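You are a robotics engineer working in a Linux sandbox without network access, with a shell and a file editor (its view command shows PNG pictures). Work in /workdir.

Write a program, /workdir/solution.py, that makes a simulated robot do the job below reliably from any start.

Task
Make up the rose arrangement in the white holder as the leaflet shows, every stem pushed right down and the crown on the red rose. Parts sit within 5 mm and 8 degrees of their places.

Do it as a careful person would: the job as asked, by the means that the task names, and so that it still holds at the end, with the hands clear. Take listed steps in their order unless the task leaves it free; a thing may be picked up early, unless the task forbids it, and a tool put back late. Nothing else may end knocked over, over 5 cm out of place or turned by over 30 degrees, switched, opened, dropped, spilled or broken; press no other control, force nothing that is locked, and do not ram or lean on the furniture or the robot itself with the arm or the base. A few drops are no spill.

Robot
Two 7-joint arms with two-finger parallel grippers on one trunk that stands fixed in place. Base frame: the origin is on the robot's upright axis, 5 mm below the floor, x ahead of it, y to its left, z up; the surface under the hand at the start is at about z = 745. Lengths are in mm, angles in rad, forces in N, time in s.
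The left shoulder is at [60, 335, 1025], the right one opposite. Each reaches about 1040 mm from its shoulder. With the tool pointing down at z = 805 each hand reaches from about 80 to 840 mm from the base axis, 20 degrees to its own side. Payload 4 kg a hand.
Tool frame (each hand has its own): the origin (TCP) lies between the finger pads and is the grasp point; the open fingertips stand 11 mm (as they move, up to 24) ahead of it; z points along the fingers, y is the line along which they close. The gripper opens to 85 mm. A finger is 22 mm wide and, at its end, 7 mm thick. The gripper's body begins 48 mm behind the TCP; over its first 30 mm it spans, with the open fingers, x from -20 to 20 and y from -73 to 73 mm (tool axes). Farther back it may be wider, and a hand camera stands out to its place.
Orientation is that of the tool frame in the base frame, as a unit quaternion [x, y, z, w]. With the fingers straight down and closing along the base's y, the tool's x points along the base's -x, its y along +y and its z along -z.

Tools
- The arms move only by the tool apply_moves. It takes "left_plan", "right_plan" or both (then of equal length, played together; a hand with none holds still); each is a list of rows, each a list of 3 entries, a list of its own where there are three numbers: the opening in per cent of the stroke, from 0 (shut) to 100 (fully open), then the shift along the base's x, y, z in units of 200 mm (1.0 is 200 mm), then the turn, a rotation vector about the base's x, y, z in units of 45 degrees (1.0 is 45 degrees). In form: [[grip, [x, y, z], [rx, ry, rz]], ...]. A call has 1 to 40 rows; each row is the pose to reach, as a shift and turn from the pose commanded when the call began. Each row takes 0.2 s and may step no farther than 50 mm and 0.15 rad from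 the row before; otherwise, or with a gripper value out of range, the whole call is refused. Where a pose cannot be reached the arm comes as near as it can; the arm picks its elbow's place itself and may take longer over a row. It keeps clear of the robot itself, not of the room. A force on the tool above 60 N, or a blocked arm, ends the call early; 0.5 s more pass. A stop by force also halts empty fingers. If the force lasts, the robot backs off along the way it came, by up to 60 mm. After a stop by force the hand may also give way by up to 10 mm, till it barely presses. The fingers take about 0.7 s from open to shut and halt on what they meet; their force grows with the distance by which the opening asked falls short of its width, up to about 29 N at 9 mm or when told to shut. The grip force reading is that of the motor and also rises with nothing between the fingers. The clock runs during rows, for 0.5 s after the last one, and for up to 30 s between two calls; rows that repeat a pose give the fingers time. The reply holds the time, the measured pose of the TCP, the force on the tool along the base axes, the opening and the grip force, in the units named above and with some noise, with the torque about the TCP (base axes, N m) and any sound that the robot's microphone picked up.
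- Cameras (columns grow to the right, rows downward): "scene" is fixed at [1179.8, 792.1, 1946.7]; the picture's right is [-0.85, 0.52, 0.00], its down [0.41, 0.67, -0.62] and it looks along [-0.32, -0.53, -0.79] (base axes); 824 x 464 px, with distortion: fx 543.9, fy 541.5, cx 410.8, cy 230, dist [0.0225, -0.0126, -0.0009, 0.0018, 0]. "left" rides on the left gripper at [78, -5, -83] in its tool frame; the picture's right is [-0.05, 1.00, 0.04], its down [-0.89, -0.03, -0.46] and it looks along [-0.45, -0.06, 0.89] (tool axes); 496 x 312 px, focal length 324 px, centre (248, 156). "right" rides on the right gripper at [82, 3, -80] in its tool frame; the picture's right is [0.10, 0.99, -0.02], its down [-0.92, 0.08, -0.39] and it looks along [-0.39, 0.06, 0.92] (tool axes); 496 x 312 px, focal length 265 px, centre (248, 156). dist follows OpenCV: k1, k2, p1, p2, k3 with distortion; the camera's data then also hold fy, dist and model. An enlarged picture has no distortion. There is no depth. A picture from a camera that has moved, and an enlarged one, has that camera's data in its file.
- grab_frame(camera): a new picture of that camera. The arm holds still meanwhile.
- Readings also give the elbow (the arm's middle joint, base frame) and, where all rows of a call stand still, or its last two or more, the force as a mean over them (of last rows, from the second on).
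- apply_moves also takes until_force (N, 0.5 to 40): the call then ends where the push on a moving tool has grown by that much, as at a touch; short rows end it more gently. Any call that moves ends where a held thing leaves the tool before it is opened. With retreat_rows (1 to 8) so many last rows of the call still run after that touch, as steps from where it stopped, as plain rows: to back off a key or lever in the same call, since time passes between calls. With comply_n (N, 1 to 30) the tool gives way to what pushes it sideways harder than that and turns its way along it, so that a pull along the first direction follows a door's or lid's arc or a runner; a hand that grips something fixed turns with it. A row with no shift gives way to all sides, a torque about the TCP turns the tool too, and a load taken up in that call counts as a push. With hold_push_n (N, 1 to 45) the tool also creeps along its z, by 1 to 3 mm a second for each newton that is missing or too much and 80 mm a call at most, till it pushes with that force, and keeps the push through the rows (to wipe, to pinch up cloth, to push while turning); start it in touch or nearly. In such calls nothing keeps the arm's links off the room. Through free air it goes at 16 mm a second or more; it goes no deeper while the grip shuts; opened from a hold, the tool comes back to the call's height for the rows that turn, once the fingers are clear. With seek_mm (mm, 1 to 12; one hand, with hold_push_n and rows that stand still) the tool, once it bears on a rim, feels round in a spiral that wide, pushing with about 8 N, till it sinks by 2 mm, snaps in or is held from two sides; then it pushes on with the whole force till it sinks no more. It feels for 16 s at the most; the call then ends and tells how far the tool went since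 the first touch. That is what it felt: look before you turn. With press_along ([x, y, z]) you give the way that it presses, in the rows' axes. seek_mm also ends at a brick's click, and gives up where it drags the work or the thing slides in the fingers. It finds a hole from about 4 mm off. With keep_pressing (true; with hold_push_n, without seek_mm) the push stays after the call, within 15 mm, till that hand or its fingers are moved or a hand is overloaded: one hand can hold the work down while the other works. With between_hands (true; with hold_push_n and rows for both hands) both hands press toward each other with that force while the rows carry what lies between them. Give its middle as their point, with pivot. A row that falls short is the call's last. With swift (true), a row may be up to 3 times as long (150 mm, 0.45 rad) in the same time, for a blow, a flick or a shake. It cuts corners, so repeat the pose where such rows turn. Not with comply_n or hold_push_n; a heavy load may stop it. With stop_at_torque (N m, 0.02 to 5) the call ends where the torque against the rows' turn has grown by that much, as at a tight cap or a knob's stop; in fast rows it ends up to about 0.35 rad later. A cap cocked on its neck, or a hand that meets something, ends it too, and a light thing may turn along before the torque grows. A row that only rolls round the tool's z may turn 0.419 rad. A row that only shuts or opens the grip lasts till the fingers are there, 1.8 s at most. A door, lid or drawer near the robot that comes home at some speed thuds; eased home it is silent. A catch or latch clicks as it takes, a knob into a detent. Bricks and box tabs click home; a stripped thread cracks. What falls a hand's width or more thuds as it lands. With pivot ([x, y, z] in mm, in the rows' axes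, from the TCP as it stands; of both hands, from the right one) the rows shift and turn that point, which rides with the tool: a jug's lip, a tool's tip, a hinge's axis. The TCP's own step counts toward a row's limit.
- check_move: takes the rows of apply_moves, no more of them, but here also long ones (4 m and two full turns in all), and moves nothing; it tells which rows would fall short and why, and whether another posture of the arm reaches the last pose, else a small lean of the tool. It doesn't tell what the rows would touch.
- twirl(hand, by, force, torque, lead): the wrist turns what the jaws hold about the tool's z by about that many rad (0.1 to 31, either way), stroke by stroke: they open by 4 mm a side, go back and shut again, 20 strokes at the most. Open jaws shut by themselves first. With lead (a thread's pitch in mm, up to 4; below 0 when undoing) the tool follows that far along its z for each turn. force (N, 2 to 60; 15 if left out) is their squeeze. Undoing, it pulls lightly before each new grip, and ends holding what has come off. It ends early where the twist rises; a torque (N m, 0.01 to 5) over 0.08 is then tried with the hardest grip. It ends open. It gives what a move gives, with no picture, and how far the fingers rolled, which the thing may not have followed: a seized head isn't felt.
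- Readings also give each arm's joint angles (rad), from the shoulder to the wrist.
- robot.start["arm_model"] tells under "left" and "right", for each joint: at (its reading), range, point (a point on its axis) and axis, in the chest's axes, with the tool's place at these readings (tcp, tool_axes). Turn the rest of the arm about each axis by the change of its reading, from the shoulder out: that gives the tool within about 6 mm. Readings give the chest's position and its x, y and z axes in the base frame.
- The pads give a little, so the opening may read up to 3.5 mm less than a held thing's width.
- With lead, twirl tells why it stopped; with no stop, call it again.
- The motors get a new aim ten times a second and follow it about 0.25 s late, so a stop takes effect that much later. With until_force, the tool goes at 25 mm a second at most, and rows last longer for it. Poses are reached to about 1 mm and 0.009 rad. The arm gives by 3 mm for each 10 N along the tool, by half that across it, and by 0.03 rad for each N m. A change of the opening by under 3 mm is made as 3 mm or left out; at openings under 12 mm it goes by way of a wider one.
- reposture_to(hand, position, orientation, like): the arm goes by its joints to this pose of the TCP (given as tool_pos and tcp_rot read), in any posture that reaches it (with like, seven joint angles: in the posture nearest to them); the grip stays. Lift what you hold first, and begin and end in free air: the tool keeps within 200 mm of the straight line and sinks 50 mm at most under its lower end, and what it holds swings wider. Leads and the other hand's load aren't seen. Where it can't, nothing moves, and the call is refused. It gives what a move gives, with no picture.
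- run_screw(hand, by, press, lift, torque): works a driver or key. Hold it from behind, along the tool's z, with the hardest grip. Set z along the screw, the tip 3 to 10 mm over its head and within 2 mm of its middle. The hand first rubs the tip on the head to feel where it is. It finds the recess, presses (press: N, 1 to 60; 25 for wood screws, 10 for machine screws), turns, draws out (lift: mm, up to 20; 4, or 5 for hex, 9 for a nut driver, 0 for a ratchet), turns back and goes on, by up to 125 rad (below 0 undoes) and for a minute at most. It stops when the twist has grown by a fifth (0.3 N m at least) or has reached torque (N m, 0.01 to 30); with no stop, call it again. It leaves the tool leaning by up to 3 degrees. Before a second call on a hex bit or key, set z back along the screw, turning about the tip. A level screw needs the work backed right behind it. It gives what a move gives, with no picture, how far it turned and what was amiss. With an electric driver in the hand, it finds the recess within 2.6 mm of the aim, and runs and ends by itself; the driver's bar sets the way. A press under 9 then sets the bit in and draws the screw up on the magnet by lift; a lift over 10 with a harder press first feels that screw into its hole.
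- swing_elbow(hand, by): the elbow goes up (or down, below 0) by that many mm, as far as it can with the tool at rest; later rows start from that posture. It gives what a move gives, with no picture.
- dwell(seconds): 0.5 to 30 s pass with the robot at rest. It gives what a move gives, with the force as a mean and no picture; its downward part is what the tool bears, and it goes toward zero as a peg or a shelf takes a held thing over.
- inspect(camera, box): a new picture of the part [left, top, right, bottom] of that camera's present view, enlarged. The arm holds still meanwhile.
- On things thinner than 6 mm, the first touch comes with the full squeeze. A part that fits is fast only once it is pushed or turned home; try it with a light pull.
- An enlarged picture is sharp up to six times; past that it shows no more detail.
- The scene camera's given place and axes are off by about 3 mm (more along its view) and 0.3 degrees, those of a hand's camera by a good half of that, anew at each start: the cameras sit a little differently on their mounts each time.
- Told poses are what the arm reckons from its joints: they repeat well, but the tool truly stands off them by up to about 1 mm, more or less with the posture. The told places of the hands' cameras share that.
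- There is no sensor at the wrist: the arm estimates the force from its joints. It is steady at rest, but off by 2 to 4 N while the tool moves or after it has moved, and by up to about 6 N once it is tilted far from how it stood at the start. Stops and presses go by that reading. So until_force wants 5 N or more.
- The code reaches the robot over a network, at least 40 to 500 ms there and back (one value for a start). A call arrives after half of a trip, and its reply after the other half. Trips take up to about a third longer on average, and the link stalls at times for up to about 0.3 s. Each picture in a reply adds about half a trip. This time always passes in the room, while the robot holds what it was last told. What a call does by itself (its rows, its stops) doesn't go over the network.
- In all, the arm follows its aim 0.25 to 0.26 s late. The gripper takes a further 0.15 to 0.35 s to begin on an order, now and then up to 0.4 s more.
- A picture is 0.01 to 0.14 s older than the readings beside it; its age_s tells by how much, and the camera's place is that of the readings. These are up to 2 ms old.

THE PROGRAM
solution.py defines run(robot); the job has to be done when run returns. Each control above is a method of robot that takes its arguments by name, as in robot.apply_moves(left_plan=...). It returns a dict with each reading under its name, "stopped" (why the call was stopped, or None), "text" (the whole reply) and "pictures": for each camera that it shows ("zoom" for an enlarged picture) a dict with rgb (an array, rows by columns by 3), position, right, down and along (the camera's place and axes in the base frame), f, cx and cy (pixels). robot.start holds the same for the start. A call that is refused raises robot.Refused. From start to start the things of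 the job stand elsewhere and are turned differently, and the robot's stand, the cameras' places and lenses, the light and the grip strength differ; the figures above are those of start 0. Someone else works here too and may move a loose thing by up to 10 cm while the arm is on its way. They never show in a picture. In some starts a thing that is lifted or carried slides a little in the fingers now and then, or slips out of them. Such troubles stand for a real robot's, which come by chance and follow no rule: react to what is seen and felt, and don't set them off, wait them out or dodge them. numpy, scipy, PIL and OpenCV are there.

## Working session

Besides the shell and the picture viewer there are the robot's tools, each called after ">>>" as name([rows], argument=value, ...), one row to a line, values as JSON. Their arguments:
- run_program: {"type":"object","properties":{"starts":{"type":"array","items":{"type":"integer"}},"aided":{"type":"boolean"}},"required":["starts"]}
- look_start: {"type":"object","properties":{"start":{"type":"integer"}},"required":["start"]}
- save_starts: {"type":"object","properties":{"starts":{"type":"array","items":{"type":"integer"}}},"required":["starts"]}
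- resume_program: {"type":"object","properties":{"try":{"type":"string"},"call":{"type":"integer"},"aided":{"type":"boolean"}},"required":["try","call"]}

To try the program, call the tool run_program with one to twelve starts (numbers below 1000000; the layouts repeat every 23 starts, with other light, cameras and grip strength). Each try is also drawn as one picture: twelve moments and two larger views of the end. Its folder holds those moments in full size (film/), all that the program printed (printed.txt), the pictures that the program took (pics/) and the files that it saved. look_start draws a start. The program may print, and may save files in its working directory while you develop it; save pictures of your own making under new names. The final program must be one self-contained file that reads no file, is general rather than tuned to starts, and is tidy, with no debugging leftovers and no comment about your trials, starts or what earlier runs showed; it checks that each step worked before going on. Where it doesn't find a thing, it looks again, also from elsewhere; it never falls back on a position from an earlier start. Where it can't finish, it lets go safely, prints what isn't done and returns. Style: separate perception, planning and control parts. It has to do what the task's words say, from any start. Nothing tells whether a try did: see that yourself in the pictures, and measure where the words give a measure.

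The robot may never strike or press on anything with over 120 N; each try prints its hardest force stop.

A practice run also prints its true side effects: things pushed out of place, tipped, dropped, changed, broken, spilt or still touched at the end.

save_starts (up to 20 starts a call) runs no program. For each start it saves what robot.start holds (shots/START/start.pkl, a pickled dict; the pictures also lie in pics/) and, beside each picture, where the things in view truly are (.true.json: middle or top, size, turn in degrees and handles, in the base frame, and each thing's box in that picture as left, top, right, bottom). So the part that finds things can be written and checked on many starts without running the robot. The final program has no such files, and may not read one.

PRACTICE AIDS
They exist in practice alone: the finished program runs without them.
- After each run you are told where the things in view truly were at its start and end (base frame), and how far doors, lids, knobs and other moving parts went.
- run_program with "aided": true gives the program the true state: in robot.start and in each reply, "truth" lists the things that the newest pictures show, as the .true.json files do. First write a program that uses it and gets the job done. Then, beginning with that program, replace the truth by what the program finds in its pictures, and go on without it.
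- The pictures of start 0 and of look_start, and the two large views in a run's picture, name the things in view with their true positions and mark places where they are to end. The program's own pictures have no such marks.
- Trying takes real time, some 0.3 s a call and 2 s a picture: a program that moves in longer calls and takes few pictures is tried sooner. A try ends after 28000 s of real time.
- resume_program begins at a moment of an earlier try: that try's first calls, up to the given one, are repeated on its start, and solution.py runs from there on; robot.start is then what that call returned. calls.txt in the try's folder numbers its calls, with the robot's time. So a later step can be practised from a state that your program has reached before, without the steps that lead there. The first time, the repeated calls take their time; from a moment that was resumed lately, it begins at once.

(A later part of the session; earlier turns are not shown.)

```bash
cd /workdir && cat src/66_florist.py src/64_lookout.py exp/rec.py
```

```text
# ---------------------------------------------------------------- Control: the job

class Florist:
    """Fills the places of the arrangement in the leaflet's order, and checks each before it goes on."""

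    STEPS, PATIENCE, CORRECTIONS = 120, 9, 3  # the most steps, setbacks, and corrections of one part

    def __init__(self, lookout):
        self.lookout, self.scene, self.handler = lookout, lookout.scene, Handler(lookout)
        self.checks = Counter()

    def arrange(self):
        """Works till all is seated. After a setback it frees its hand and takes stock anew."""
        scene, steps = self.scene, iter(range(self.STEPS))
        for setbacks in range(self.PATIENCE):
            try:
                if setbacks:
                    self._recover()
                for _ in steps:
                    if scene.unchecked:
                        self._check(scene.unchecked[0])
                    elif scene.next_kind():
                        self._transfer(scene.next_kind())
                return
            except Trouble as trouble:
                print(f"Setback: {trouble}.")
        self._free_hand()

    def _transfer(self, kind):
        """Takes a part of that kind and seats it, or puts it where it can be taken better."""
        if not self.scene.spares(kind):
            raise Trouble(f"no {kind.name} is to be seen")
        pick = self.handler.take(self.scene.spares(kind))
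        if pick and not (pick.direct and self.handler.seat()) and not self.handler.put_aside():
            self.lookout.survey(self.handler.arm.pose.p)

    def _check(self, place):
        """Looks whether a part sits well in its place, and corrects it if it doesn't."""
        scene, kind = self.scene, self.scene.seated[place].kind
        if not self.lookout.examine(self.handler.arm.hand, kind, place):
            scene.unseat(place)
            raise Trouble(f"the {kind.name} isn't seen in its place")
        high, aside, turned = scene.flaws(place)
        self.checks[place] += 1
        if self.checks[place] > self.CORRECTIONS:
            return
        if high > 4 and isinstance(kind, Rose):
            self.handler.press(place)
        elif high > 4:
            scene.admit([scene.unseat(place)])
        elif kind in (scene.butterfly, scene.crown) and (aside > 4 or abs(turned) > np.radians(5)):
            self.handler.straighten(place)

    def _free_hand(self):
        if self.handler.arm.load:
            with suppress(Trouble):
                self.handler.put_aside()
        if self.handler.arm.load:
            self.handler.set_down()

    def _recover(self):
        """Finds the holder and the loose parts anew. A part that is nowhere about may have dropped into its place."""
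        scene, lookout, arm = self.scene, self.lookout, self.handler.arm
        self._free_hand()
        focus, kind = arm.pose.p, scene.next_kind()
        lookout.track_holder(arm.hand)
        if kind:
            lookout.survey(focus)
            for place in scene.open_places(kind):
                if scene.lacking(kind) and lookout.examine(arm.hand, kind, place, looks=1):
                    scene.forget(scene.seated[place])


def run(robot):
    lookout = Lookout(robot)
    try:
        lookout.find_holder()
        Florist(lookout).arrange()
    except Trouble as trouble:
        print(f"Stopped: {trouble}.")
    for hand in HANDS:
        with suppress(Trouble):
            lookout.park(hand)
    shortfalls = lookout.scene.shortfalls() if lookout.scene else ["everything"]
    print(f"Not done: {'; '.join(shortfalls)}." if shortfalls else "The arrangement is complete.")


# ---------------------------------------------------------------- Control: getting about and looking

class Lookout:
    """Takes the hands from place to place, and keeps the scene up to date with their cameras."""

    def __init__(self, robot):
        readings = dict(robot.start)
        self.arms = {hand: Arm(robot, hand, readings) for hand in HANDS}
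        self.cameras = Cameras(robot, self.arms)
        self.scene, self.parked, self.visited = None, set(), np.zeros((0, 3))

    def _room(self, hand):
        """What an arm has to keep clear of. It stays high till the leaflet, the tallest thing, has been found."""
        beside = self.arms[other(hand)]
        solids = beside.kinematics.solids(beside.joints, 25)
        if self.scene and self.scene.leaflet:
            return solids + self.scene.obstacles(), self.scene.table + (50 if self.scene.surveyed else 140)
        return solids, USUAL_TABLE + 305

    def travel(self, hand, goal, posture):
        self.parked.discard(hand)
        self.arms[hand].travel(goal, posture, *self._room(hand))

    def _travel_to_any(self, hand, goals):
        for goal, posture in goals:
            with suppress(NoWay):
                self.travel(hand, goal, posture)
                return True
        return False

    def park(self, hand):
        work = self.scene.ground if self.scene else np.array([[600, 0, USUAL_TABLE]])
        if hand not in self.parked and self._travel_to_any(hand, resting_poses(self.arms[hand].kinematics, work, self.cameras.eye)):
            self.parked.add(hand)

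    def aim(self, hand, target, eyes, cost, roll=0.0):
        """Points a hand's camera at the target from the cheapest eye that it can get to; tells whether it could."""
        arm, mount = self.arms[hand], self.cameras.mounts[hand]
        if arm.opening > 20:
            arm.grip(14)
        arrived = self._travel_to_any(hand, viewpoints(arm.kinematics, arm.joints, mount, arm.balls, target, eyes, cost, *self._room(hand), roll))
        self.visited = np.vstack([self.visited[-20:], (arm.pose @ mount).p])
        return arrived

    def _staleness(self, eyes):
        """A cost on camera places near those of the latest looks."""
        return 0.5 * ramp(norm(eyes[:, None] - self.visited), 150, 0).sum(axis=1)

    def nearer(self, point):
        """The hand that gets to a point more easily."""
        return min(HANDS, key=lambda hand: norm(point - self.arms[hand].kinematics.shoulder) + 150 * (hand in self.parked))

    def find_holder(self):
        """Finds the holder, learns the cameras' errors on it, and takes stock of the table."""
        views = list(self.cameras.first.values())
        for angle in (0, 0.5, -0.5, 1, -1):
            for top in find_foam(views)[:2]:
                self.scene = Scene(Holder(top))
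                overviews = self._calibrate()
                if overviews:
                    return self.survey(views=overviews)
            self.scene, target = None, 650 * heading(angle) + USUAL_TABLE * UP
            hand, eyes = self.nearer(target), eyes_around(target, [560], [60, 75])
            self.park(other(hand))
            self.aim(hand, target, eyes, norm(eyes) / 100)
            views = [self.cameras.whole(hand), self.cameras.whole("scene")]
        raise Trouble("the holder wasn't found")

    def _calibrate(self):
        """Looks at the foam's holes with all cameras. Gives the wide pictures, or nothing if the pictures disagree."""
        scene, holder, sightings, overviews = self.scene, self.scene.holder, [], []

        def sight(camera, margin):
            sighting = Sighting(self.cameras.close_up(camera, holder.top, margin), holder, 45, 0.1 if sightings else np.pi / 3)
            if len(sighting.numbers) >= 6:
                sightings.append(sighting)
                holder.top, holder.yaw = sighting.top, sighting.yaw

        def hover(hand, offset, roll):
            eyes = eyes_around(holder.top, norm(offset) * np.array([1, 1.15, 1.3]), [45, 55, 65, 75, 85])
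            return self.aim(hand, holder.top, eyes, norm(eyes - holder.top - offset) / 100, roll)

        first = other(self.nearer(holder.top))
        for hand in (first, other(first)):
            self.park(other(hand))
            side = bearing(self.arms[hand].kinematics.shoulder - holder.top)
            for sign in (-1, 1):
                if hover(hand, 130 * heading(side + sign) + 370 * UP, 1.2 * sign):
                    overviews.append(self.cameras.whole(hand))
                    sight(hand, 100)
            if sightings and not scene.leaflet:
                calibrate(holder, sightings, self.cameras.mountings)
                scene.find_fixtures(overviews + list(self.cameras.first.values()))
            for sign in (1, -1):
                if scene.leaflet and hover(hand, 20 * heading(side) + 190 * UP, 1.2 * sign):
                    sight(hand, 78)
        self.park(other(first))
        sight("scene", 100)
        if len(sightings) < 3:
            return []
        calibrate(holder, sightings, self.cameras.mountings)
        scene.size_up()
        return overviews if all(norm(sighting.errors(holder).mean(axis=0)) < 2 for sighting in sightings) else []

    def survey(self, focus=None, views=(), rounds=3):
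        """Looks over the table, most of all round the focus, till all parts are found or the rounds are over."""
        scene, aimed = self.scene, []
        for hand in HANDS:
            self.park(hand)
        views = [*views, self.cameras.close_up("scene", scene.holder.top, 480)]
        for round_number in range(rounds):
            while len(aimed) < 3 * (round_number + 1) or len(views) < 7 > len(aimed):
                target, eyes, cost = next_view(scene, views, aimed, focus)
                aimed.append(target)
                hand = self.nearer(target)
                self.park(other(hand))
                if self.aim(hand, target, eyes, cost + self._staleness(eyes)):
                    views.append(self.cameras.whole(hand))
            if scene.take_stock(views):
                return

    def _view_holder(self, hand, elevation, focus, fresh):
        """Pictures of the holder by a hand's camera, which is aimed near the focus, and by the scene camera."""
        top, beside = self.scene.holder.top + 30 * UP, self.arms[other(hand)]
        target = top if focus is None else (top + 2 * focus) / 3
        eyes = eyes_around(target, [270, 340, 420], [50, 62, 75, 85])
        ways = unit(eyes - target)
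        cost = np.abs(np.degrees(np.arcsin(ways[:, 2])) - elevation) / 15 + norm(eyes - target) / 150 + 2 * ways @ unit(self.cameras.eye - top)
        hidden = ~sight_is_free(eyes[:, None], self.scene.holder.holes, beside.kinematics.solids(beside.joints, 5))
        aimed = self.aim(hand, target, eyes, cost + 4 * hidden.mean(axis=1) + fresh * self._staleness(eyes))
        return [self.cameras.close_up(camera, top, 135) for camera in [hand] * aimed + ["scene"]]

    def track_holder(self, hand, focus=None, fresh=False):
        """Makes sure where the holder stands; gives the pictures that show it, the scene camera's last."""
        for elevation in (60 if fresh else 75, 85, 55):
            views = self._view_holder(hand, elevation, focus, fresh)
            if self.scene.track_holder(views):
                return views
            self.scene.track_holder([self.cameras.whole(hand), self.cameras.close_up("scene", self.scene.holder.top, 240)])
            focus, fresh = None, True
        raise Trouble("the holder isn't where it was")

    def examine(self, hand, kind, place, looks=3):
        """Looks at a place of the arrangement, from new sides if need be; tells whether it holds a part of that kind."""
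        self.park(other(hand))
        views = []
        for look in range(looks):
            views = views[:-1] + self.track_holder(hand, self.scene.seat(place).point(0, 0, kind.middle), look > 0)
            if self.scene.check_place(views, kind, place):
                return True
        return False

# ======== development logging only
import pickle, time, sys, traceback
np.set_printoptions(precision=1,suppress=True,linewidth=200)
LOG=[]; EV=[]; T0=time.time(); G={}
def say(*a): print('[%4d|%4d|c%d|p%d]'%(time.time()-T0,G.get('time',0),G.get('calls',0),len(LOG)),*a,file=open('log.txt','a'))
def _record(self,picture,camera,enlarged=False,_old=Cameras._view):
    rd=self.arms['left'].readings; f=sys._getframe(); names=[]
    while f: names.append(f.f_code.co_name); f=f.f_back
    names=[n for n in names if n not in ('_record','whole','close_up','_close_up','<listcomp>','<dictcomp>','w')]
    LOG.append(dict(pic={k:v for k,v in picture.items() if k!='rgb'},png=cv2.imencode('.jpg',np.ascontiguousarray(picture['rgb']),[cv2.IMWRITE_JPEG_QUALITY,100,cv2.IMWRITE_JPEG_SAMPLING_FACTOR,cv2.IMWRITE_JPEG_SAMPLING_FACTOR_444])[1],camera=camera,enlarged=enlarged,tag=names[0],
       truth=G.get('truth'),rd={k:v for k,v in rd.items() if k.startswith(('left_','right_','time'))}))
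    v=_old(self,picture,camera,enlarged); v.index=len(LOG)-1; G['mountings']=self.mountings; return v
Cameras._view=_record
class _P(pickle.Pickler):
    def persistent_id(self,o):
        if isinstance(o,View): return ('view',o.index)
        if isinstance(o,type) and o.__name__ in globals() and globals()[o.__name__] is o and o.__module__==Pose.__module__: return ('class',o.__name__)
def snap(o):
    import io; b=io.BytesIO(); _P(b).dump(o); return b.getvalue()
def event(name,*a): EV.append((name,len(LOG),G.get('calls',0),snap(a)))
def vs_truth(kind,pose):
    c=pose.point(0,0,kind.length/2); C=[t for t in G.get('truth') or [] if kind.name.split()[0] in t['name']]
    if not C: return ''
    t=min(C,key=lambda t:norm(t['centre']-c))
    return 'ERR %s tilt %.1f/%d'%(c-t['centre'],np.degrees(angle_between(pose.z,UP)),t['tilt'])+(' yaw %.0f'%np.degrees(wrap(bearing(pose.x)-np.radians(t['yaw']),np.pi)) if kind.name=='butterfly' else '')
def hook(owner,name,after=None,before=None):
    old=owner[name] if isinstance(owner,dict) else getattr(owner,name)
    def w(*a,**k):
        if before: before(*a,**k)
        r=old(*a,**k)
        if after: after(r,*a,**k)
        return r
    if isinstance(owner,dict): owner[name]=w
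    else: setattr(owner,name,w)
def lean(h): return np.degrees(np.arctan2(-h.r[2,0],-h.r[2,2]))
def tdesc(t): return '%s%s(%d,%d,%d t%d|%d/%d)'%(t.kind.name[:3],'^' if t.stands else '',*t.middle,np.degrees(angle_between(t.pose.z,UP)),t.best*100,t.second*100)
for _n in ('take_stock','track_holder','check_place','review'):
    if hasattr(Scene,_n): hook(Scene,_n,before=lambda *a,_n=_n,**k:event(_n,*a))
for _n in ('find_held','find_again'): hook(globals(),_n,before=lambda *a,_n=_n:event(_n,*a))
for _n in ('pick','seat','lay_down','regrip','shove'): hook(Planner,_n,before=lambda *a,_n=_n,**k:event(_n,*a))
hook(Scene,'take_stock',lambda r,s,v:say('stock',bool(r),len(v),' '.join(tdesc(t) for t in s.fixtures[:2]+s.loose)))
hook(Scene,'track_holder',lambda r,s,v:say('  holder',r,s.holder.top,'%.1f'%np.degrees(s.holder.yaw),*[(t['centre'][:2],t['yaw']) for t in G.get('truth') or [] if 'holder' in t['name']]))
if hasattr(Scene,'check_place'): hook(Scene,'check_place',lambda r,s,v,k,p:say('CHECK',k.name,p,r,*((tdesc(s.seated[p]),'flaws %.1f %.1f %.1f'%tuple(np.multiply(s.flaws(p),[1,1,57.3])),vs_truth(k,s.seated[p].pose),'| seat',vs_truth(k,s.seat(p))) if r else (vs_truth(k,s.seat(p)),))))
hook(globals(),'find_again',lambda r,t,v:say('  again',tdesc(r[0]),'%.2f'%r[1],'moved',r[0].middle-t.middle,vs_truth(t.kind,r[0].pose)))
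hook(globals(),'measure_stem',lambda r,*a:G.update(doubt='%.1f/%.1f'%(r[1],np.degrees(r[2]))))
hook(globals(),'find_held',lambda r,v,tr,k,p,e:say('  held',len(v),r[1],G.pop('doubt',''),'tip moved',p.local(r[0].p)-p.local(e.p),'swung %.1f'%np.degrees(angle_between(r[0].z,e.z)),vs_truth(k,r[0])))
hook(globals(),'calibrate',lambda r,h,s,m:say('calib',len(s),h.top,'%.1f %.3f'%(np.degrees(h.yaw),h.scale),'max %.2f'%max(norm(x.errors(h).mean(axis=0)) for x in s)))
hook(Planner,'pick',lambda r,*a,**k:say('PICK',r and '%s %s cost %.1f lean %d w%d direct %s'%(r.hand,tdesc(r.thing),r.cost,lean(r.thing.pose.inverse()@r.tool),r.grip.opening,r.direct)))
hook(Planner,'regrip',lambda r,*a,**k:say('REGRIP',r and '%s %s cost %.1f lean %d w%d'%(r.hand,tdesc(r.thing),r.cost,lean(r.thing.pose.inverse()@r.tool),r.grip.opening)))
hook(Planner,'shove',lambda r,*a,**k:say('SHOVE',r and '%s %s cost %.1f %s'%(r.hand,tdesc(r.thing),r.cost,r.rise)))
hook(Planner,'press',lambda r,*a,**k:say('PRESS',r and r.tool.p))
hook(Planner,'seat',lambda r,*a:say('  seat',r and (r.place,r.short)))
hook(Planner,'lay_down',lambda r,*a:say('  LAY',r and r.tool.p))
hook(Arm,'push',lambda r,a,g,s,f:(r>1.5 or s<4) and say('  push left %.1f'%r,'F',a._read('ft_force'),'w',a.width))
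hook(Arm,'grip',lambda r,a,o:o==0 and say('  shut',a.width))
hook(Trouble,'__init__',lambda r,t,*a:say('  !',type(t).__name__,*a))
class _Robot:
    def __init__(s,r): s.r=r; s.start=r.start; s.Refused=r.Refused; G['truth']=r.start.get('truth')
    def __getattr__(s,n):
        def call(**k):
            G['calls']=G.get('calls',0)+1; r=getattr(s.r,n)(**k); G.update({x:r[x] for x in ('time','truth') if x in r})
            snd=[(x,r[x]) for x in r if 'sound' in x or 'heard' in x]
            if n=='reposture_to': say('  reposture')
            if n=='check_move' and 'fall short' in r['text']: say('  cm',' '.join(r['text'].split())[:330])
            if snd or r['stopped'] and 'until_force' not in k: say('  STOP',r['stopped'],snd)
            elif r['stopped'] and r['stopped'][:25] not in G.setdefault('seen',set()): G['seen'].add(r['stopped'][:25]); say('  stop',r['stopped'])
            return r
        return call
def run(robot,_run=run):
    import builtins; globals()['print']=lambda *a,**k:builtins.print(*a,**k) if k or not a[0].startswith('Setback') else say(*a)
    try: _run(_Robot(robot))
    except Exception: say(traceback.format_exc()); print('CRASH')
    finally:
        try:
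            if G.get('truth'): G['truth']=robot.grab_frame(camera='scene')['truth']
        except Exception: pass
        say('END'); pickle.dump(dict(start={k:v for k,v in robot.start.items() if k!='pictures'},end=G.get('truth'),log=LOG,events=EV,mountings=snap(G.get('mountings'))),open('log.pkl','wb'))
```

```bash
cd /workdir && cat src/00_head.py src/20_scene.py
```

```text
import copy
from collections import Counter
from contextlib import contextmanager, suppress
from dataclasses import dataclass
from functools import cached_property, partial
from itertools import product

import cv2
import numpy as np
from scipy import ndimage
from scipy.optimize import least_squares
from scipy.sparse.csgraph import dijkstra
from scipy.spatial import ConvexHull
from scipy.spatial.transform import Rotation

HANDS = ("left", "right")
UP = np.array([0.0, 0.0, 1.0])
USUAL_TABLE = 745.0


def other(hand):
    return HANDS[hand == HANDS[0]]


def unit(v):
    v = np.asarray(v, float)
    return v / np.maximum(np.linalg.norm(v, axis=-1, keepdims=True), 1e-12)


def norm(v):
    return np.linalg.norm(v, axis=-1)


def dot(a, b):
    return np.sum(a * b, axis=-1)


def across(v, axis):
    """The part of v that is square to a unit axis."""
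    return v - dot(v, axis)[..., None] * axis


def heading(angle):
    """Level unit vector(s) at an angle from the base's x."""
    angle = np.asarray(angle, float)
    return np.stack([np.cos(angle), np.sin(angle), np.zeros_like(angle)], axis=-1)


def circle(count):
    return np.arange(count) * 2 * np.pi / count


def bearing(v):
    return np.arctan2(v[..., 1], v[..., 0])


def wrap(angle, period=2 * np.pi):
    return (angle + period / 2) % period - period / 2


def ramp(value, low, high):
    """0 at low, rising evenly to 1 at high."""
    return np.clip((value - low) / (high - low), 0, 1)


def cheapest(cost, count):
    """Indices of the lowest finite costs, the lowest first."""
    return np.argsort(cost)[:min(count, np.isfinite(cost).sum())]


def angle_between(a, b):
    return np.arccos(np.clip(dot(unit(a), unit(b)), -1, 1))


def turn(rotvec):
    """Rotation matrices of rotation vectors, in any array shape."""
    rotvec = np.asarray(rotvec, float)
    return Rotation.from_rotvec(rotvec.reshape(-1, 3)).as_matrix().reshape(rotvec.shape + (3,))


def turn_between(start, end):
    """Rotation vector, in base axes, that takes one orientation to another."""
    return Rotation.from_matrix(end @ np.swapaxes(start, -1, -2)).as_rotvec()


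def axes_from(z, x=None):
    """Right-handed axes (as columns) with this z, and an x as near as can be to the given one."""
    z = unit(z)
    if x is None:
        x = np.eye(3)[np.argmin(np.abs(z), axis=-1)]
    x = unit(across(np.asarray(x, float), z))
    z = np.broadcast_to(z, x.shape)
    return np.stack([x, np.cross(z, x), z], axis=-1)


class Pose:
    """A rigid placement, or an array of them: position p and axes r (as columns)."""

    def __init__(self, p, r):
        self.p, self.r = np.asarray(p, float), np.asarray(r, float)

    def __matmul__(self, other):
        return Pose(self.p + (self.r @ other.p[..., None])[..., 0], self.r @ other.r)

    def __getitem__(self, index):
        return Pose(self.p[index], self.r[index])

    def inverse(self):
        back = np.swapaxes(self.r, -1, -2)
        return Pose(-(back @ self.p[..., None])[..., 0], back)

    def shifted(self, by):
        p = self.p + by
        return Pose(p, np.broadcast_to(self.r, p.shape + (3,)))

    def place(self, points):
        """Local points (n, 3) in the outer frame."""
        return np.asarray(points, float) @ np.swapaxes(self.r, -1, -2) + self.p[..., None, :]

    def point(self, *xyz):
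        return self.p + self.r @ np.array(xyz, float)

    def local(self, points):
        return (points - self.p) @ self.r

    x = property(lambda self: self.r[..., 0])
    y = property(lambda self: self.r[..., 1])
    z = property(lambda self: self.r[..., 2])


def joined(poses):
    """Several arrays of poses as one."""
    return Pose(np.vstack([pose.p.reshape(-1, 3) for pose in poses]), np.vstack([pose.r.reshape(-1, 3, 3) for pose in poses]))


# ---------------------------------------------------------------- Perception: what is where

class Scene:
    """All that is known of the things on the table, and which places of the arrangement are filled.

    A place is "frill", "crown", the number of a hole in the foam, or the coordinates of a hole in the block.
    """

    EXTENT = 520
    ROBOT_PLACE = [(x, y, 0) for x, reach in ((-200, 760), (150, 760), (420, 560)) for y in (-reach, reach)]

    def __init__(self, holder):
        self.holder, self.leaflet, self.block = holder, None, None
        self.loose, self.seated, self.unchecked, self.phantoms, self.surveyed = [], {}, [], [], False
        self.ground = holder.top + 70 * heading(circle(8))
        self.size_up()

    def size_up(self):
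        """The kinds of part at the holder's scale, and the leaflet's steps with the places that each fills."""
        scale = self.holder.scale
        self.frill, self.cream, self.red = Frill(scale), Rose("cream", scale), Rose("red", scale)
        self.butterfly, self.crown = Butterfly(scale), Crown(scale)
        self.steps = {self.frill: ["frill"], self.cream: Holder.RING, self.red: Holder.CENTRE,
                      self.butterfly: Holder.OUTER, self.crown: ["crown"]}

    table = property(lambda self: self.holder.table)
    foot = property(lambda self: np.r_[self.holder.top[:2], self.table])
    fixtures = property(lambda self: [thing for thing in (self.leaflet, self.block) if thing] + list(self.seated.values()))

    def solids(self, without=None):
        return self.holder.solids() + solids_of(thing for thing in self.fixtures + self.loose if thing is not without)

    def obstacles(self, without=None):
        """The solids, and the unknown room beyond the robot's place and the things."""
        return self.solids(without) + [Fence(np.vstack([self.ground, self.ROBOT_PLACE]), 150)]

    def open_places(self, kind):
        return [place for place in self.steps[kind] if place not in self.seated]

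    def block_places(self):
        """The holes of the block that have room round them."""
        holes = [tuple(bottom) for bottom in self.block.kind.bottoms] if self.block else []
        column = np.outer([35, 70, 115], UP)
        return [hole for hole in holes if distance_to(self.solids(self.block), self.seat(hole).p + column).min() > 35]

    def next_kind(self):
        return next((kind for kind in self.steps if self.open_places(kind)), None)

    def spares(self, kind):
        return [thing for thing in self.loose if thing.kind is kind]

    def lacking(self, kind):
        return len(self.open_places(kind)) - len(self.spares(kind))

    def book(self, thing, place):
        """Notes that a part has been put into a place."""
        thing.stands = True
        if isinstance(place, tuple):
            self.loose.append(thing)
        else:
            self.seated[place] = thing
            self.forget(thing)

    def forget(self, thing):
        """Notes that a part may have moved: a loose one has to be found anew, a seated one checked."""
        self.loose = [known for known in self.loose if known is not thing]
        self.unchecked = [place for place, known in self.seated.items() if known is thing or place in self.unchecked]

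    def unseat(self, place):
        thing = self.seated.pop(place)
        self.forget(thing)
        return thing

    def shortfalls(self):
        """What is missing from the arrangement or doesn't sit as it should, in words."""
        words = [f"{len(self.open_places(kind))} x {kind.name} not placed" for kind in self.steps if self.open_places(kind)]
        for place, thing in self.seated.items():
            halfway = thing.kind.length / 2
            off = norm(thing.pose.point(0, 0, halfway) - self.seat(place).point(0, 0, halfway))
            if place in self.unchecked or off > 5 or abs(self.flaws(place)[2]) > np.radians(8):
                words.append(f"a {thing.kind.name} isn't seen to sit true")
        return words

    def seat(self, place):
        """The pose that a part has when it is home in that place."""
        holder = self.holder
        if place == "frill":
            return Pose(self.foot + holder.DISH * holder.scale * UP, np.eye(3))
        if place == "crown":
            return self.seat(Holder.CENTRE[0]).shifted((self.red.length - self.red.bud) * UP)
        if isinstance(place, tuple):
            return Pose(self.block.pose.point(*place), np.eye(3))
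        return Pose(holder.holes[place] - holder.DEPTH * holder.scale * UP, turn((holder.ANGLES[place] + holder.yaw + np.pi / 2) * UP))

    def mouth(self, place):
        """Where a part first meets its place, as a shift from its seat. The crown meets a rose that may lean."""
        if place == "crown":
            return self.seated[Holder.CENTRE[0]].pose.point(0, 0, self.red.length) - self.seat(place).p
        depth = Block.DEPTH if isinstance(place, tuple) else Holder.HEIGHT - Holder.DISH if place == "frill" else Holder.DEPTH
        return depth * self.holder.scale * UP

    def flaws(self, place):
        """How far the head of a seated part is too high and aside (mm), and how far the part is turned wrong."""
        thing, seat = self.seated[place], self.seat(place)
        off = thing.middle - seat.point(0, 0, thing.kind.middle)
        turned = wrap(bearing(thing.pose.x) - bearing(seat.x), np.pi) if thing.kind is self.butterfly else 0.0
        return off[2], norm(off[:2]), turned

    def tip_offset(self, place):
        """How far the tip of a stem that leans is from the middle of its hole."""
        lean = across(self.seated[place].pose.z, UP)
        return -1.3 * unit(lean) * ramp(norm(lean), 0.02, 0.05)

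    def room(self, spots, without=None):
        """How far it is from the air over spots of the table to the nearest solid."""
        return np.min([distance_to(self.solids(without), across(spots, UP) + (self.table + height) * UP) for height in (20, 70, 120)], axis=0)

    def over_table(self, points):
        """How far points are inside the part of the table on which things have been seen to stand."""
        return Fence(self.ground, 0).distance(points)

    def find_fixtures(self, views):
        """Finds the leaflet and the block. One that is known counts as moved only if two pictures say so."""
        def latest(old, new):
            moved = old and new and np.sum(np.diff(support(old.kind.match, views, joined([old.pose, new.pose]))) > 0.15) > 1
            return new if moved or not old else old

        self.leaflet = latest(self.leaflet, find_leaflet(views, Leaflet(self.table), self.foot))
        block = latest(self.block, find_block(views, Block(self.holder.scale), self.foot, self.EXTENT))
        if block is not self.block:
            self.block, self.loose = block, [thing for thing in self.loose if not thing.stands]
            self.ground = np.vstack([self.ground, block.pose.place(heading(circle(8)) * block.kind.half)])
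        if self.leaflet:
            self.ground = np.vstack([self.ground, self.leaflet.pose.p])

    def take_stock(self, views):
        """Finds all that isn't seated, keeping in mind what these pictures miss; tells whether nothing is lacking."""
        foot, roses = self.foot, [self.cream, self.red]
        self.find_fixtures(views)
        earlier, self.loose = self.loose, []
        self.admit(find_standing(views, self.block, roses, self.butterfly) if self.block else [])
        if self.lacking(self.frill):
            self.admit([find_frill(views, self.frill, foot, self.EXTENT)])
        views = [view.copy() for view in views]
        if self.leaflet:
            self.leaflet.kind.blank(views, self.leaflet.pose)
        self.admit([thing for thing in earlier if thing.stands])
        if self.lacking(self.crown):
            self.admit([find_crown(views, self.crown, foot, self.EXTENT, self.solids() + solids_of(self.phantoms))])
        for kinds in (roses, [self.butterfly]):
            count = sum(self.lacking(kind) for kind in kinds)
            if count:
                self.admit(find_loose(views, kinds, count + 1, foot, self.EXTENT + 150, self.solids()))
        self.admit(earlier)
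        self.ground, self.surveyed = thinned(np.vstack([self.ground] + [thing.middle for thing in self.loose]), 10), True
        return self.leaflet and self.block and not any(self.lacking(kind) for kind in self.steps)

    def admit(self, things):
        """Adds parts that aren't known yet, keeping the clearest where there are more than the set has left."""
        known = self.loose + self.phantoms
        new = [thing for thing in things if thing and not any(thing.is_like(rival) for rival in known)]
        ranked, self.loose = sorted(self.loose + new, key=lambda thing: -thing.clarity), []
        for thing in ranked:
            if self.lacking(thing.kind) > 0:
                self.loose.append(thing)

    def track_holder(self, views):
        """Follows the holder, which may have been nudged or moved; tells whether its place is sure."""
        holder, frill = self.holder, self.seated.get("frill")
        before, trial = Pose(holder.top, turn(holder.yaw * UP)), copy.copy(holder)
        empty = [number for number in range(len(holder.holes)) if number not in self.seated]

        def sighted(reach, swing, least):
            every = [Sighting(view, trial, reach, swing, empty) for view in views if empty]
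            return sorted((sighting for sighting in every if len(sighting.numbers) >= least), key=lambda sighting: -len(sighting.numbers))

        sightings = sighted(7, 0.12, 5) or sighted(130, np.pi / 3, 7 if frill else 6)
        if frill and not sightings:
            rim = fit(self.frill, views, frill.pose, [2, 2, 0], 0)
            rim = rim if rim.clarity > 0.4 else find_frill(views, self.frill, frill.pose.p, 150)
            if rim is None:
                return False
            moved = norm(rim.pose.p - frill.pose.p) > 5
            trial.top = holder.top + moved * (rim.pose.p - frill.pose.p)
            sightings = sighted(7, np.pi if moved else 0.12, min(len(empty), 2 + moved))
            if moved and empty and not sightings:
                return False
            holder.top = trial.top
        if sightings:
            follow_holder(holder, sightings)
        motion = Pose(holder.top, turn(holder.yaw * UP)) @ before.inverse()
        for thing in self.seated.values():
            thing.pose = motion @ thing.pose
        return bool(frill or sightings)

    def check_place(self, views, kind, place):
        """Books a part as seated, and how it sits, if two pictures show it in its place; tells whether they do."""
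        seat = self.seat(place)
        if kind.stem:
            thing = fit_standing(views, kind, seat, loosely=True)
        else:
            thing = fit(kind, views, upright(grid_around(seat.p, 8, 2)), 1.5, 0.03, penalty=lambda poses: angle_between(poses.z, UP) ** 2)
        thing.stands = thing.second > (0.4 if isinstance(kind, Rose) else 0.2) and thing.best > 0.45
        if thing.stands:
            self.seated[place], self.unchecked = thing, [due for due in self.unchecked if due != place]
        return thing.stands
```

```bash
cd /workdir && cat src/16_kinds.py src/12_fit.py
```

```text
# ---------------------------------------------------------------- Perception: the parts of the set
# A part's pose has its origin at the stem's tip or in the middle of the foot, and its z towards the top.

STEM_RADIUS = 2.5


def stem_match(view, poses, tone, length, hidden=0.0):
    """How clearly a picture shows a stem of that tone, and how clearly it ends at the tip."""
    poses, cosine = facing(view, poses, 0)
    heights = np.linspace(4, length - 4, 7)
    probes = np.array([(0, y, h) for h in heights for y in (-4.6, -1.2, 1.2, 4.6)])
    values = view.sample(poses.place(probes))[..., tone].reshape(-1, 7, 4)
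    ridge = soft(np.minimum(values[..., 1] - values[..., 0], values[..., 2] - values[..., 3]), 0.08)
    in_sight = ramp(length - np.reshape(hidden, (-1, 1)) - heights, 0, 6)
    onward = unit(across(poses.z, unit(view.pose.p - poses.p)))[:, None]
    end = view.sample(poses.point(0, 0, 2)[:, None] + np.array([[-4.0], [0]]) * onward)[..., tone]
    return (np.sum(ridge * in_sight, axis=1) / np.maximum(in_sight.sum(axis=1), 3),
            soft(end[:, 1] - end[:, 0], 0.08) * in_sight[:, 0])


class Rose:
    tone = GREEN

    def __init__(self, colour, scale):
        self.name, self.red = colour + " rose", colour == "red"
        self.length = scale * (113.7 if self.red else 89.1)
        self.stem, self.middle, self.radius = self.length - 43.5 * scale, self.length - 23 * scale, 22.3 * scale
        self.thickness, self.bud = 2 * self.radius, 14 * scale
        self.head = scale * np.array([(0, -42), (7, -42), (19, -34), (22.3, -27), (22, -16), (10, 0), (0, 0)]) + [0, self.length]

    def solids(self, pose):
        return [Lathe(pose, self.head), Rod(pose.point(0, 0, STEM_RADIUS), pose.point(0, 0, self.stem), STEM_RADIUS)]

    def head_match(self, view, poses):
        edge, normals = outline(view, poses, self.head[2:])
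        middle = poses.point(0, 0, self.middle + 4)[:, None]
        inside, outside = view.sample(edge - 2.5 * normals), view.sample(edge + 2.5 * normals)
        face = view.sample(middle + (edge - middle) * np.resize([0.3, 0.65], 16)[:, None])
        if self.red:
            return soft(inside - outside, 0.15)[..., RED].mean(axis=1) * 0.6 + soft(face[..., RED], 0.1).mean(axis=1) * 0.4
        step = soft(np.abs(inside - outside) @ [1, 2, 1.5, 2], 0.25).mean(axis=1)
        tinted = ramp(face[..., WARM], 0.02, 0.08) * ramp(face[..., WARM], 0.55, 0.4)
        cream = tinted * ramp(face[..., GREEN] + face[..., RED], 0.15, 0.05)
        return 1.2 * step * np.nan_to_num(cream).mean(axis=1)

    def match(self, view, poses):
        turned, cosine = facing(view, poses, self.stem)
        hidden = np.maximum(0, self.radius * cosine / np.sqrt(1.0001 - cosine ** 2) - 13)
        ridge, end = stem_match(view, poses, GREEN, self.stem, hidden)
        calyx = view.sample(turned.place(10 * heading(np.linspace(-1.4, 1.4, 5)) + (self.stem + 4) * UP))
        calyx = soft(calyx[..., GREEN], 0.08).mean(axis=1) * ramp(cosine, 0.45, 0.15)
        return 0.4 * ridge + 0.15 * end + 0.1 * calyx + 0.4 * self.head_match(view, poses)


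class Butterfly:
    """Its wings spread along its x."""

    name, tone, thickness = "butterfly", WARM, 2 * STEM_RADIUS
    WING = np.array([(3, 104.2), (9.8, 95.6), (15.8, 95.3), (19.2, 100), (19, 109), (14.4, 114.4), (19.1, 119.6), (23.9, 124.8),
                     (24.5, 134.2), (14.4, 132.9), (3, 124.3)])

    def __init__(self, scale):
        self.length, self.stem, self.middle, self.radius = scale * np.array([134.5, 96, 116, 24.6])
        corners = scale * np.insert(self.WING, 1, 0, axis=1)
        edge, normals = (corners[1:] + corners[:-1]) / 2, unit(np.cross([0, 1, 0], np.diff(corners, axis=0)))
        self.edge, self.normals = (np.vstack([half, half * [-1, 1, 1]]) for half in (edge, normals))

    def solids(self, pose):
        wings = Box(Pose(pose.point(0, 0, self.middle), pose.r), [self.radius, 3, self.length - self.middle])
        return [wings, Rod(pose.point(0, 0, STEM_RADIUS), pose.point(0, 0, self.stem), STEM_RADIUS)]

    def head_match(self, view, poses):
        edge, normals, faces = poses.place(self.edge), self.normals @ np.swapaxes(poses.r, -1, -2), poses.y[:, None]
        outward = unit(np.cross(np.cross(faces, normals), view.pose.p - edge))
        outward *= np.sign(dot(outward, normals))[..., None]
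        rim = edge + 1.2 * np.abs(dot(outward, faces))[..., None] * outward
        return sum(soft((view.sample(edge - width * normals) - view.sample(rim + width * outward))[..., WARM], 0.15).mean(axis=1)
                   for width in (1, 2.4)) / 2

    def match(self, view, poses):
        ridge, end = stem_match(view, poses, WARM, self.stem)
        return 0.4 * ridge + 0.05 * end + 0.6 * self.head_match(view, poses)


class Crown:
    name, tone, stem = "crown", WARM, 0
    PLAY, DROP = 2.5, 1.2  # its room round the red rose's bud, and how far over its seat it is let go

    def __init__(self, scale):
        self.length, self.middle, self.radius = scale * np.array([20.9, 10, 18.2])
        self.section = scale * np.array([(0, 0), (15.6, 0), (18.2, 20.9), (0, 20.9)])
        self.band = scale * np.array([(0, 0), (15.6, 0), (16.5, 12), (0, 12)])
        self.pearls = scale * (16.6 * heading(circle(48)) + 19.2 * UP)

    def solids(self, pose):
        return [Lathe(pose, self.section)]

    def match(self, view, poses):
        edge, normals = outline(view, poses, self.band, 20)
        inside, outside = (view.sample(edge + side * normals)[..., WARM] for side in (-1.2, 2.5))
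        turned = facing(view, poses, self.middle)[0]
        wall = view.sample(turned.place(self.band[1, 0] * heading(circle(16)) + 5 * UP))[..., WARM]
        light = view.sample(turned.place(self.pearls))
        light = np.nan_to_num(light[..., LIGHT] - light[..., WARM])
        beaded = np.abs(light @ np.exp(8j * circle(48))) / 48
        return 0.45 * soft(inside - outside, 0.2).mean(axis=1) + 0.3 * soft(wall, 0.3).mean(axis=1) + 0.4 * soft(beaded, 0.1)


class Frill:
    name, tone, stem = "frill", LIGHT, 0

    def __init__(self, scale):
        self.length, self.middle, self.radius = scale * np.array([66.4, 63, 106])
        self.foot, self.slope = 81 * scale, np.radians(21)
        self.section = np.array([(0, 0), (self.foot + 3, 0), (self.radius + 3, self.length), (0, self.length)])

    def solids(self, pose):
        return [Lathe(pose, [*self.section[1:3], *(self.section[2:0:-1] - [6, 0])])]

    def match(self, view, poses, width=6.0):
        """Its rim is a black zigzag, between white pleats and whatever lies beyond."""
        ways = heading(circle(91))
        rim = poses.place(self.radius * ways + self.middle * UP)
        normals = unit(np.cross(np.cross(UP, ways) @ np.swapaxes(poses.r, -1, -2), rim - view.pose.p))
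        light = [view.sample(rim + side * normals)[..., LIGHT] for side in (-width, -width / 6, width / 6, width)]
        return 1.3 * soft(np.minimum(light[0], light[3]) - (light[1] + light[2]) / 2, 0.25).mean(axis=1)


class Block:
    """The wooden block that the stems stand in."""

    name, middle, stem = "block", 0.0, 0
    DEPTH = 32.2
    ROSE_HOLES = [(-35.5, -85.5), (35.5, -85.5), (-71, -22.6), (0, -22.6), (71, -22.6), (-35.5, 40), (35.5, 40)]
    PICK_HOLES = [(-69, 96.5), (0, 96.5), (69, 96.5)]

    def __init__(self, scale):
        self.half = scale * np.array([94.8, 113.8, 19])
        self.bottoms = scale * np.insert(self.ROSE_HOLES + self.PICK_HOLES, 2, 38 - self.DEPTH, axis=1)

    def solids(self, pose):
        return [Box(Pose(pose.point(0, 0, self.half[2]), pose.r), self.half)]

    def match(self, view, poses, width=3.0):
        normals = np.repeat(heading(circle(4)), 8, axis=0)
        foot = (normals + np.cross(UP, normals) * np.tile(np.linspace(-0.85, 0.85, 8), 4)[:, None]) * self.half
        foot, normals = poses.place(foot), normals @ np.swapaxes(poses.r, -1, -2)
        edge = foot + 2 * self.half[2] * UP * (dot(normals, view.pose.p - foot) < 0)[..., None]
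        step = soft((view.sample(edge - width * normals) - view.sample(edge + width * normals))[..., WARM], 0.15)
        mouths = poses.place(self.bottoms * [1, 1, 0] + 2 * self.half[2] * UP)
        around = view.sample(mouths[:, :, None] + 9 * heading(circle(4)))[..., LIGHT].min(axis=2)
        return step.mean(axis=1) + 0.5 * np.maximum(soft(around - view.sample(mouths)[..., LIGHT], 0.3), 0).mean(axis=1)


class Leaflet:
    """A folded board that stands like a tent. Its pose is in the middle of the ridge, with x from the print to the back."""

    name, middle, stem = "leaflet", 0.0, 0
    WIDTH, SPREAD = 1.575, 0.56
    PRINTS = [(0.138, 0.68, 0.085, GREEN, 1), (0.372, 0.11, 0.05, RED, 1), (0.862, 0.726, 0.02, RED, 1), (0.859, 0.218, 0.085, LIGHT, -1)]

    def __init__(self, table):
        self.table = table

    def solids(self, pose):
        height = pose.p[2] - self.table
        slants = [height * (side * self.SPREAD * pose.x - UP) for side in (-1, 1)]
        return [Box(Pose(pose.p + slant / 2, axes_from(slant, pose.y)), [self.WIDTH * height / 2 + 4, 6, norm(slant) / 2 + 4])
                for slant in slants]

    def on_face(self, right, up):
        """Points of the print, given as shares of its width and height, for a leaflet 1 mm high."""
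        right, up = np.broadcast_arrays(right, up)
        return np.stack([self.SPREAD * (up - 1), self.WIDTH * (0.5 - right), up - 1], axis=-1)

    def blank(self, views, pose):
        """Takes the print's green out of the pictures: the spots of the face that most of them show as green."""
        spots = pose.place((pose.p[2] - self.table) * self.on_face(*np.mgrid[0:1:120j, 0:1:90j]))
        greens = np.array([view.sample(spots, cv2.dilate(view.tones[..., GREEN], disc(3))) for view in views])
        printed = spots[np.sum(greens > 0.07, axis=0) > np.maximum(1, 0.45 * np.isfinite(greens).sum(axis=0))]
        for view in views:
            view.erase(GREEN, printed, 3)

    def match(self, view, poses):
        def tones(right, up):
            return view.sample(Pose(poses.p, (poses.p[:, 2, None, None] - self.table) * poses.r).place(self.on_face(right, up)))

        total, ring, run = 0, heading(circle(8)) * [1, 1.37, 0], np.linspace(0.08, 0.92, 8)
        for right, up, radius, tone, sign in self.PRINTS:
            inside, outside = (tones(right + size * ring[:, 0], up + size * ring[:, 1]) for size in (0.6 * radius, radius + 0.03))
            total = total + 0.18 * soft(sign * (inside - outside)[..., tone], 0.15).mean(axis=1)
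        for inner, outer in ((0.01, -0.015), (0.99, 1.015)):
            steps = np.hstack([tones(inner, run) - tones(outer, run), tones(run, inner) - tones(run, outer)])
            total = total + 0.2 * soft(steps[..., LIGHT], 0.15).mean(axis=1)
        return total


class Thing:
    """Something that was found: its kind and pose, the pictures that show it, and how clearly the two best do."""

    def __init__(self, kind, pose, views=(), seen=(0.0,)):
        self.kind, self.pose = kind, pose
        self.views = [view for view, merit in zip(views, seen) if merit > 0.3]
        self.best, self.second = np.sort(np.r_[0, 0, seen])[:-3:-1]
        self.clarity, self.stands = self.best + self.second, False

    middle = property(lambda self: self.pose.point(0, 0, self.kind.middle))

    def solids(self):
        return self.kind.solids(self.pose)

    def is_like(self, rival):
        return self.kind is rival.kind and norm(self.middle - rival.middle) < self.kind.radius


def solids_of(things):
    return [solid for thing in things for solid in thing.solids()]


def distance_to(solids, points):
    return np.min([solid.distance(points) for solid in solids] + [np.full(points.shape[:-1], np.inf)], axis=0)


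# ---------------------------------------------------------------- Perception: fitting shapes to pictures

def soft(contrast, half):
    """A contrast squeezed to between -1 and 1; what lies outside the picture counts for nothing."""
    return np.nan_to_num(contrast / (np.abs(contrast) + half))


def climb(score, pose, shift, swing, pivot=0.0, rounds=14):
    """The pose of highest score near a given one. Shift and swing spread the search along and about the base axes."""
    random = np.random.default_rng(0)
    spread = np.diag(np.r_[np.broadcast_to(shift, 3), np.broadcast_to(swing, 3)] ** 2.0)
    mean, anchor = np.zeros(6), pose.point(0, 0, pivot)

    def moved(steps):
        axes = turn(steps[..., 3:]) @ pose.r
        return Pose(anchor + steps[..., :3] - pivot * axes[..., 2], axes)

    for _ in range(rounds):
        steps = random.multivariate_normal(np.zeros(6), spread, 120, check_valid="ignore")
        steps[0] = 0
        best = steps[np.argsort(-score(moved(mean + steps)))[:14]]
        weights = np.log(15 / np.arange(1, 15))
        mean = mean + weights @ best / weights.sum()
        spread = 0.25 * spread + 0.6 * (best.T * weights) @ best / weights.sum()
    return moved(mean)


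def support(match, views, poses):
    """How well each picture bears out each pose, (view, pose); a picture in which the thing is hidden says nothing."""
    return np.array([np.maximum(match(view, poses), 0) for view in views]).reshape(len(views), len(poses.p))


def facing(view, poses, height):
    """The poses turned about their z till their x points to the camera, and the cosine of z to the line of sight."""
    sight = unit(view.pose.p - poses.point(0, 0, height))
    return Pose(poses.p, axes_from(poses.z, sight + 1e-6)), dot(sight, poses.z)


def outline(view, poses, section, count=16):
    """Points round the outline of a convex solid of revolution as a camera sees it, and their outward normals."""
    poses, cosine = facing(view, poses, section[:, 1].mean())
    sine, angles = np.sqrt(1 - np.minimum(cosine ** 2, 1))[:, None], circle(count) + np.pi / count
    normals = np.stack(np.broadcast_arrays(-cosine[:, None] * np.cos(angles), np.sin(angles), sine * np.cos(angles)), axis=-1)
    level = normals * [1, 1, 0]
    corner = section[np.argmax(np.stack([norm(level), normals[..., 2]], axis=-1) @ section.T, axis=-1)]
    return poses.place(corner[..., :1] * unit(level) + corner[..., 1:] * UP), normals @ np.swapaxes(poses.r, -1, -2)


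def upright(places, yaws=(0.0,)):
    """Poses that stand at each of the places with each of the turns."""
    return Pose(np.repeat(places, len(yaws), axis=0), np.tile(turn(np.outer(yaws, UP)), (len(places), 1, 1)))


def thinned(points, cell):
    """One of the points in each cell of a grid."""
    return points[np.unique(np.floor(points / cell), axis=0, return_index=True)[1]]


def grid_around(middle, radius, step):
    offsets = np.mgrid[-radius:radius + 1:step, -radius:radius + 1:step, 0:1].reshape(3, -1).T
    return middle + offsets[norm(offsets) <= radius]
```

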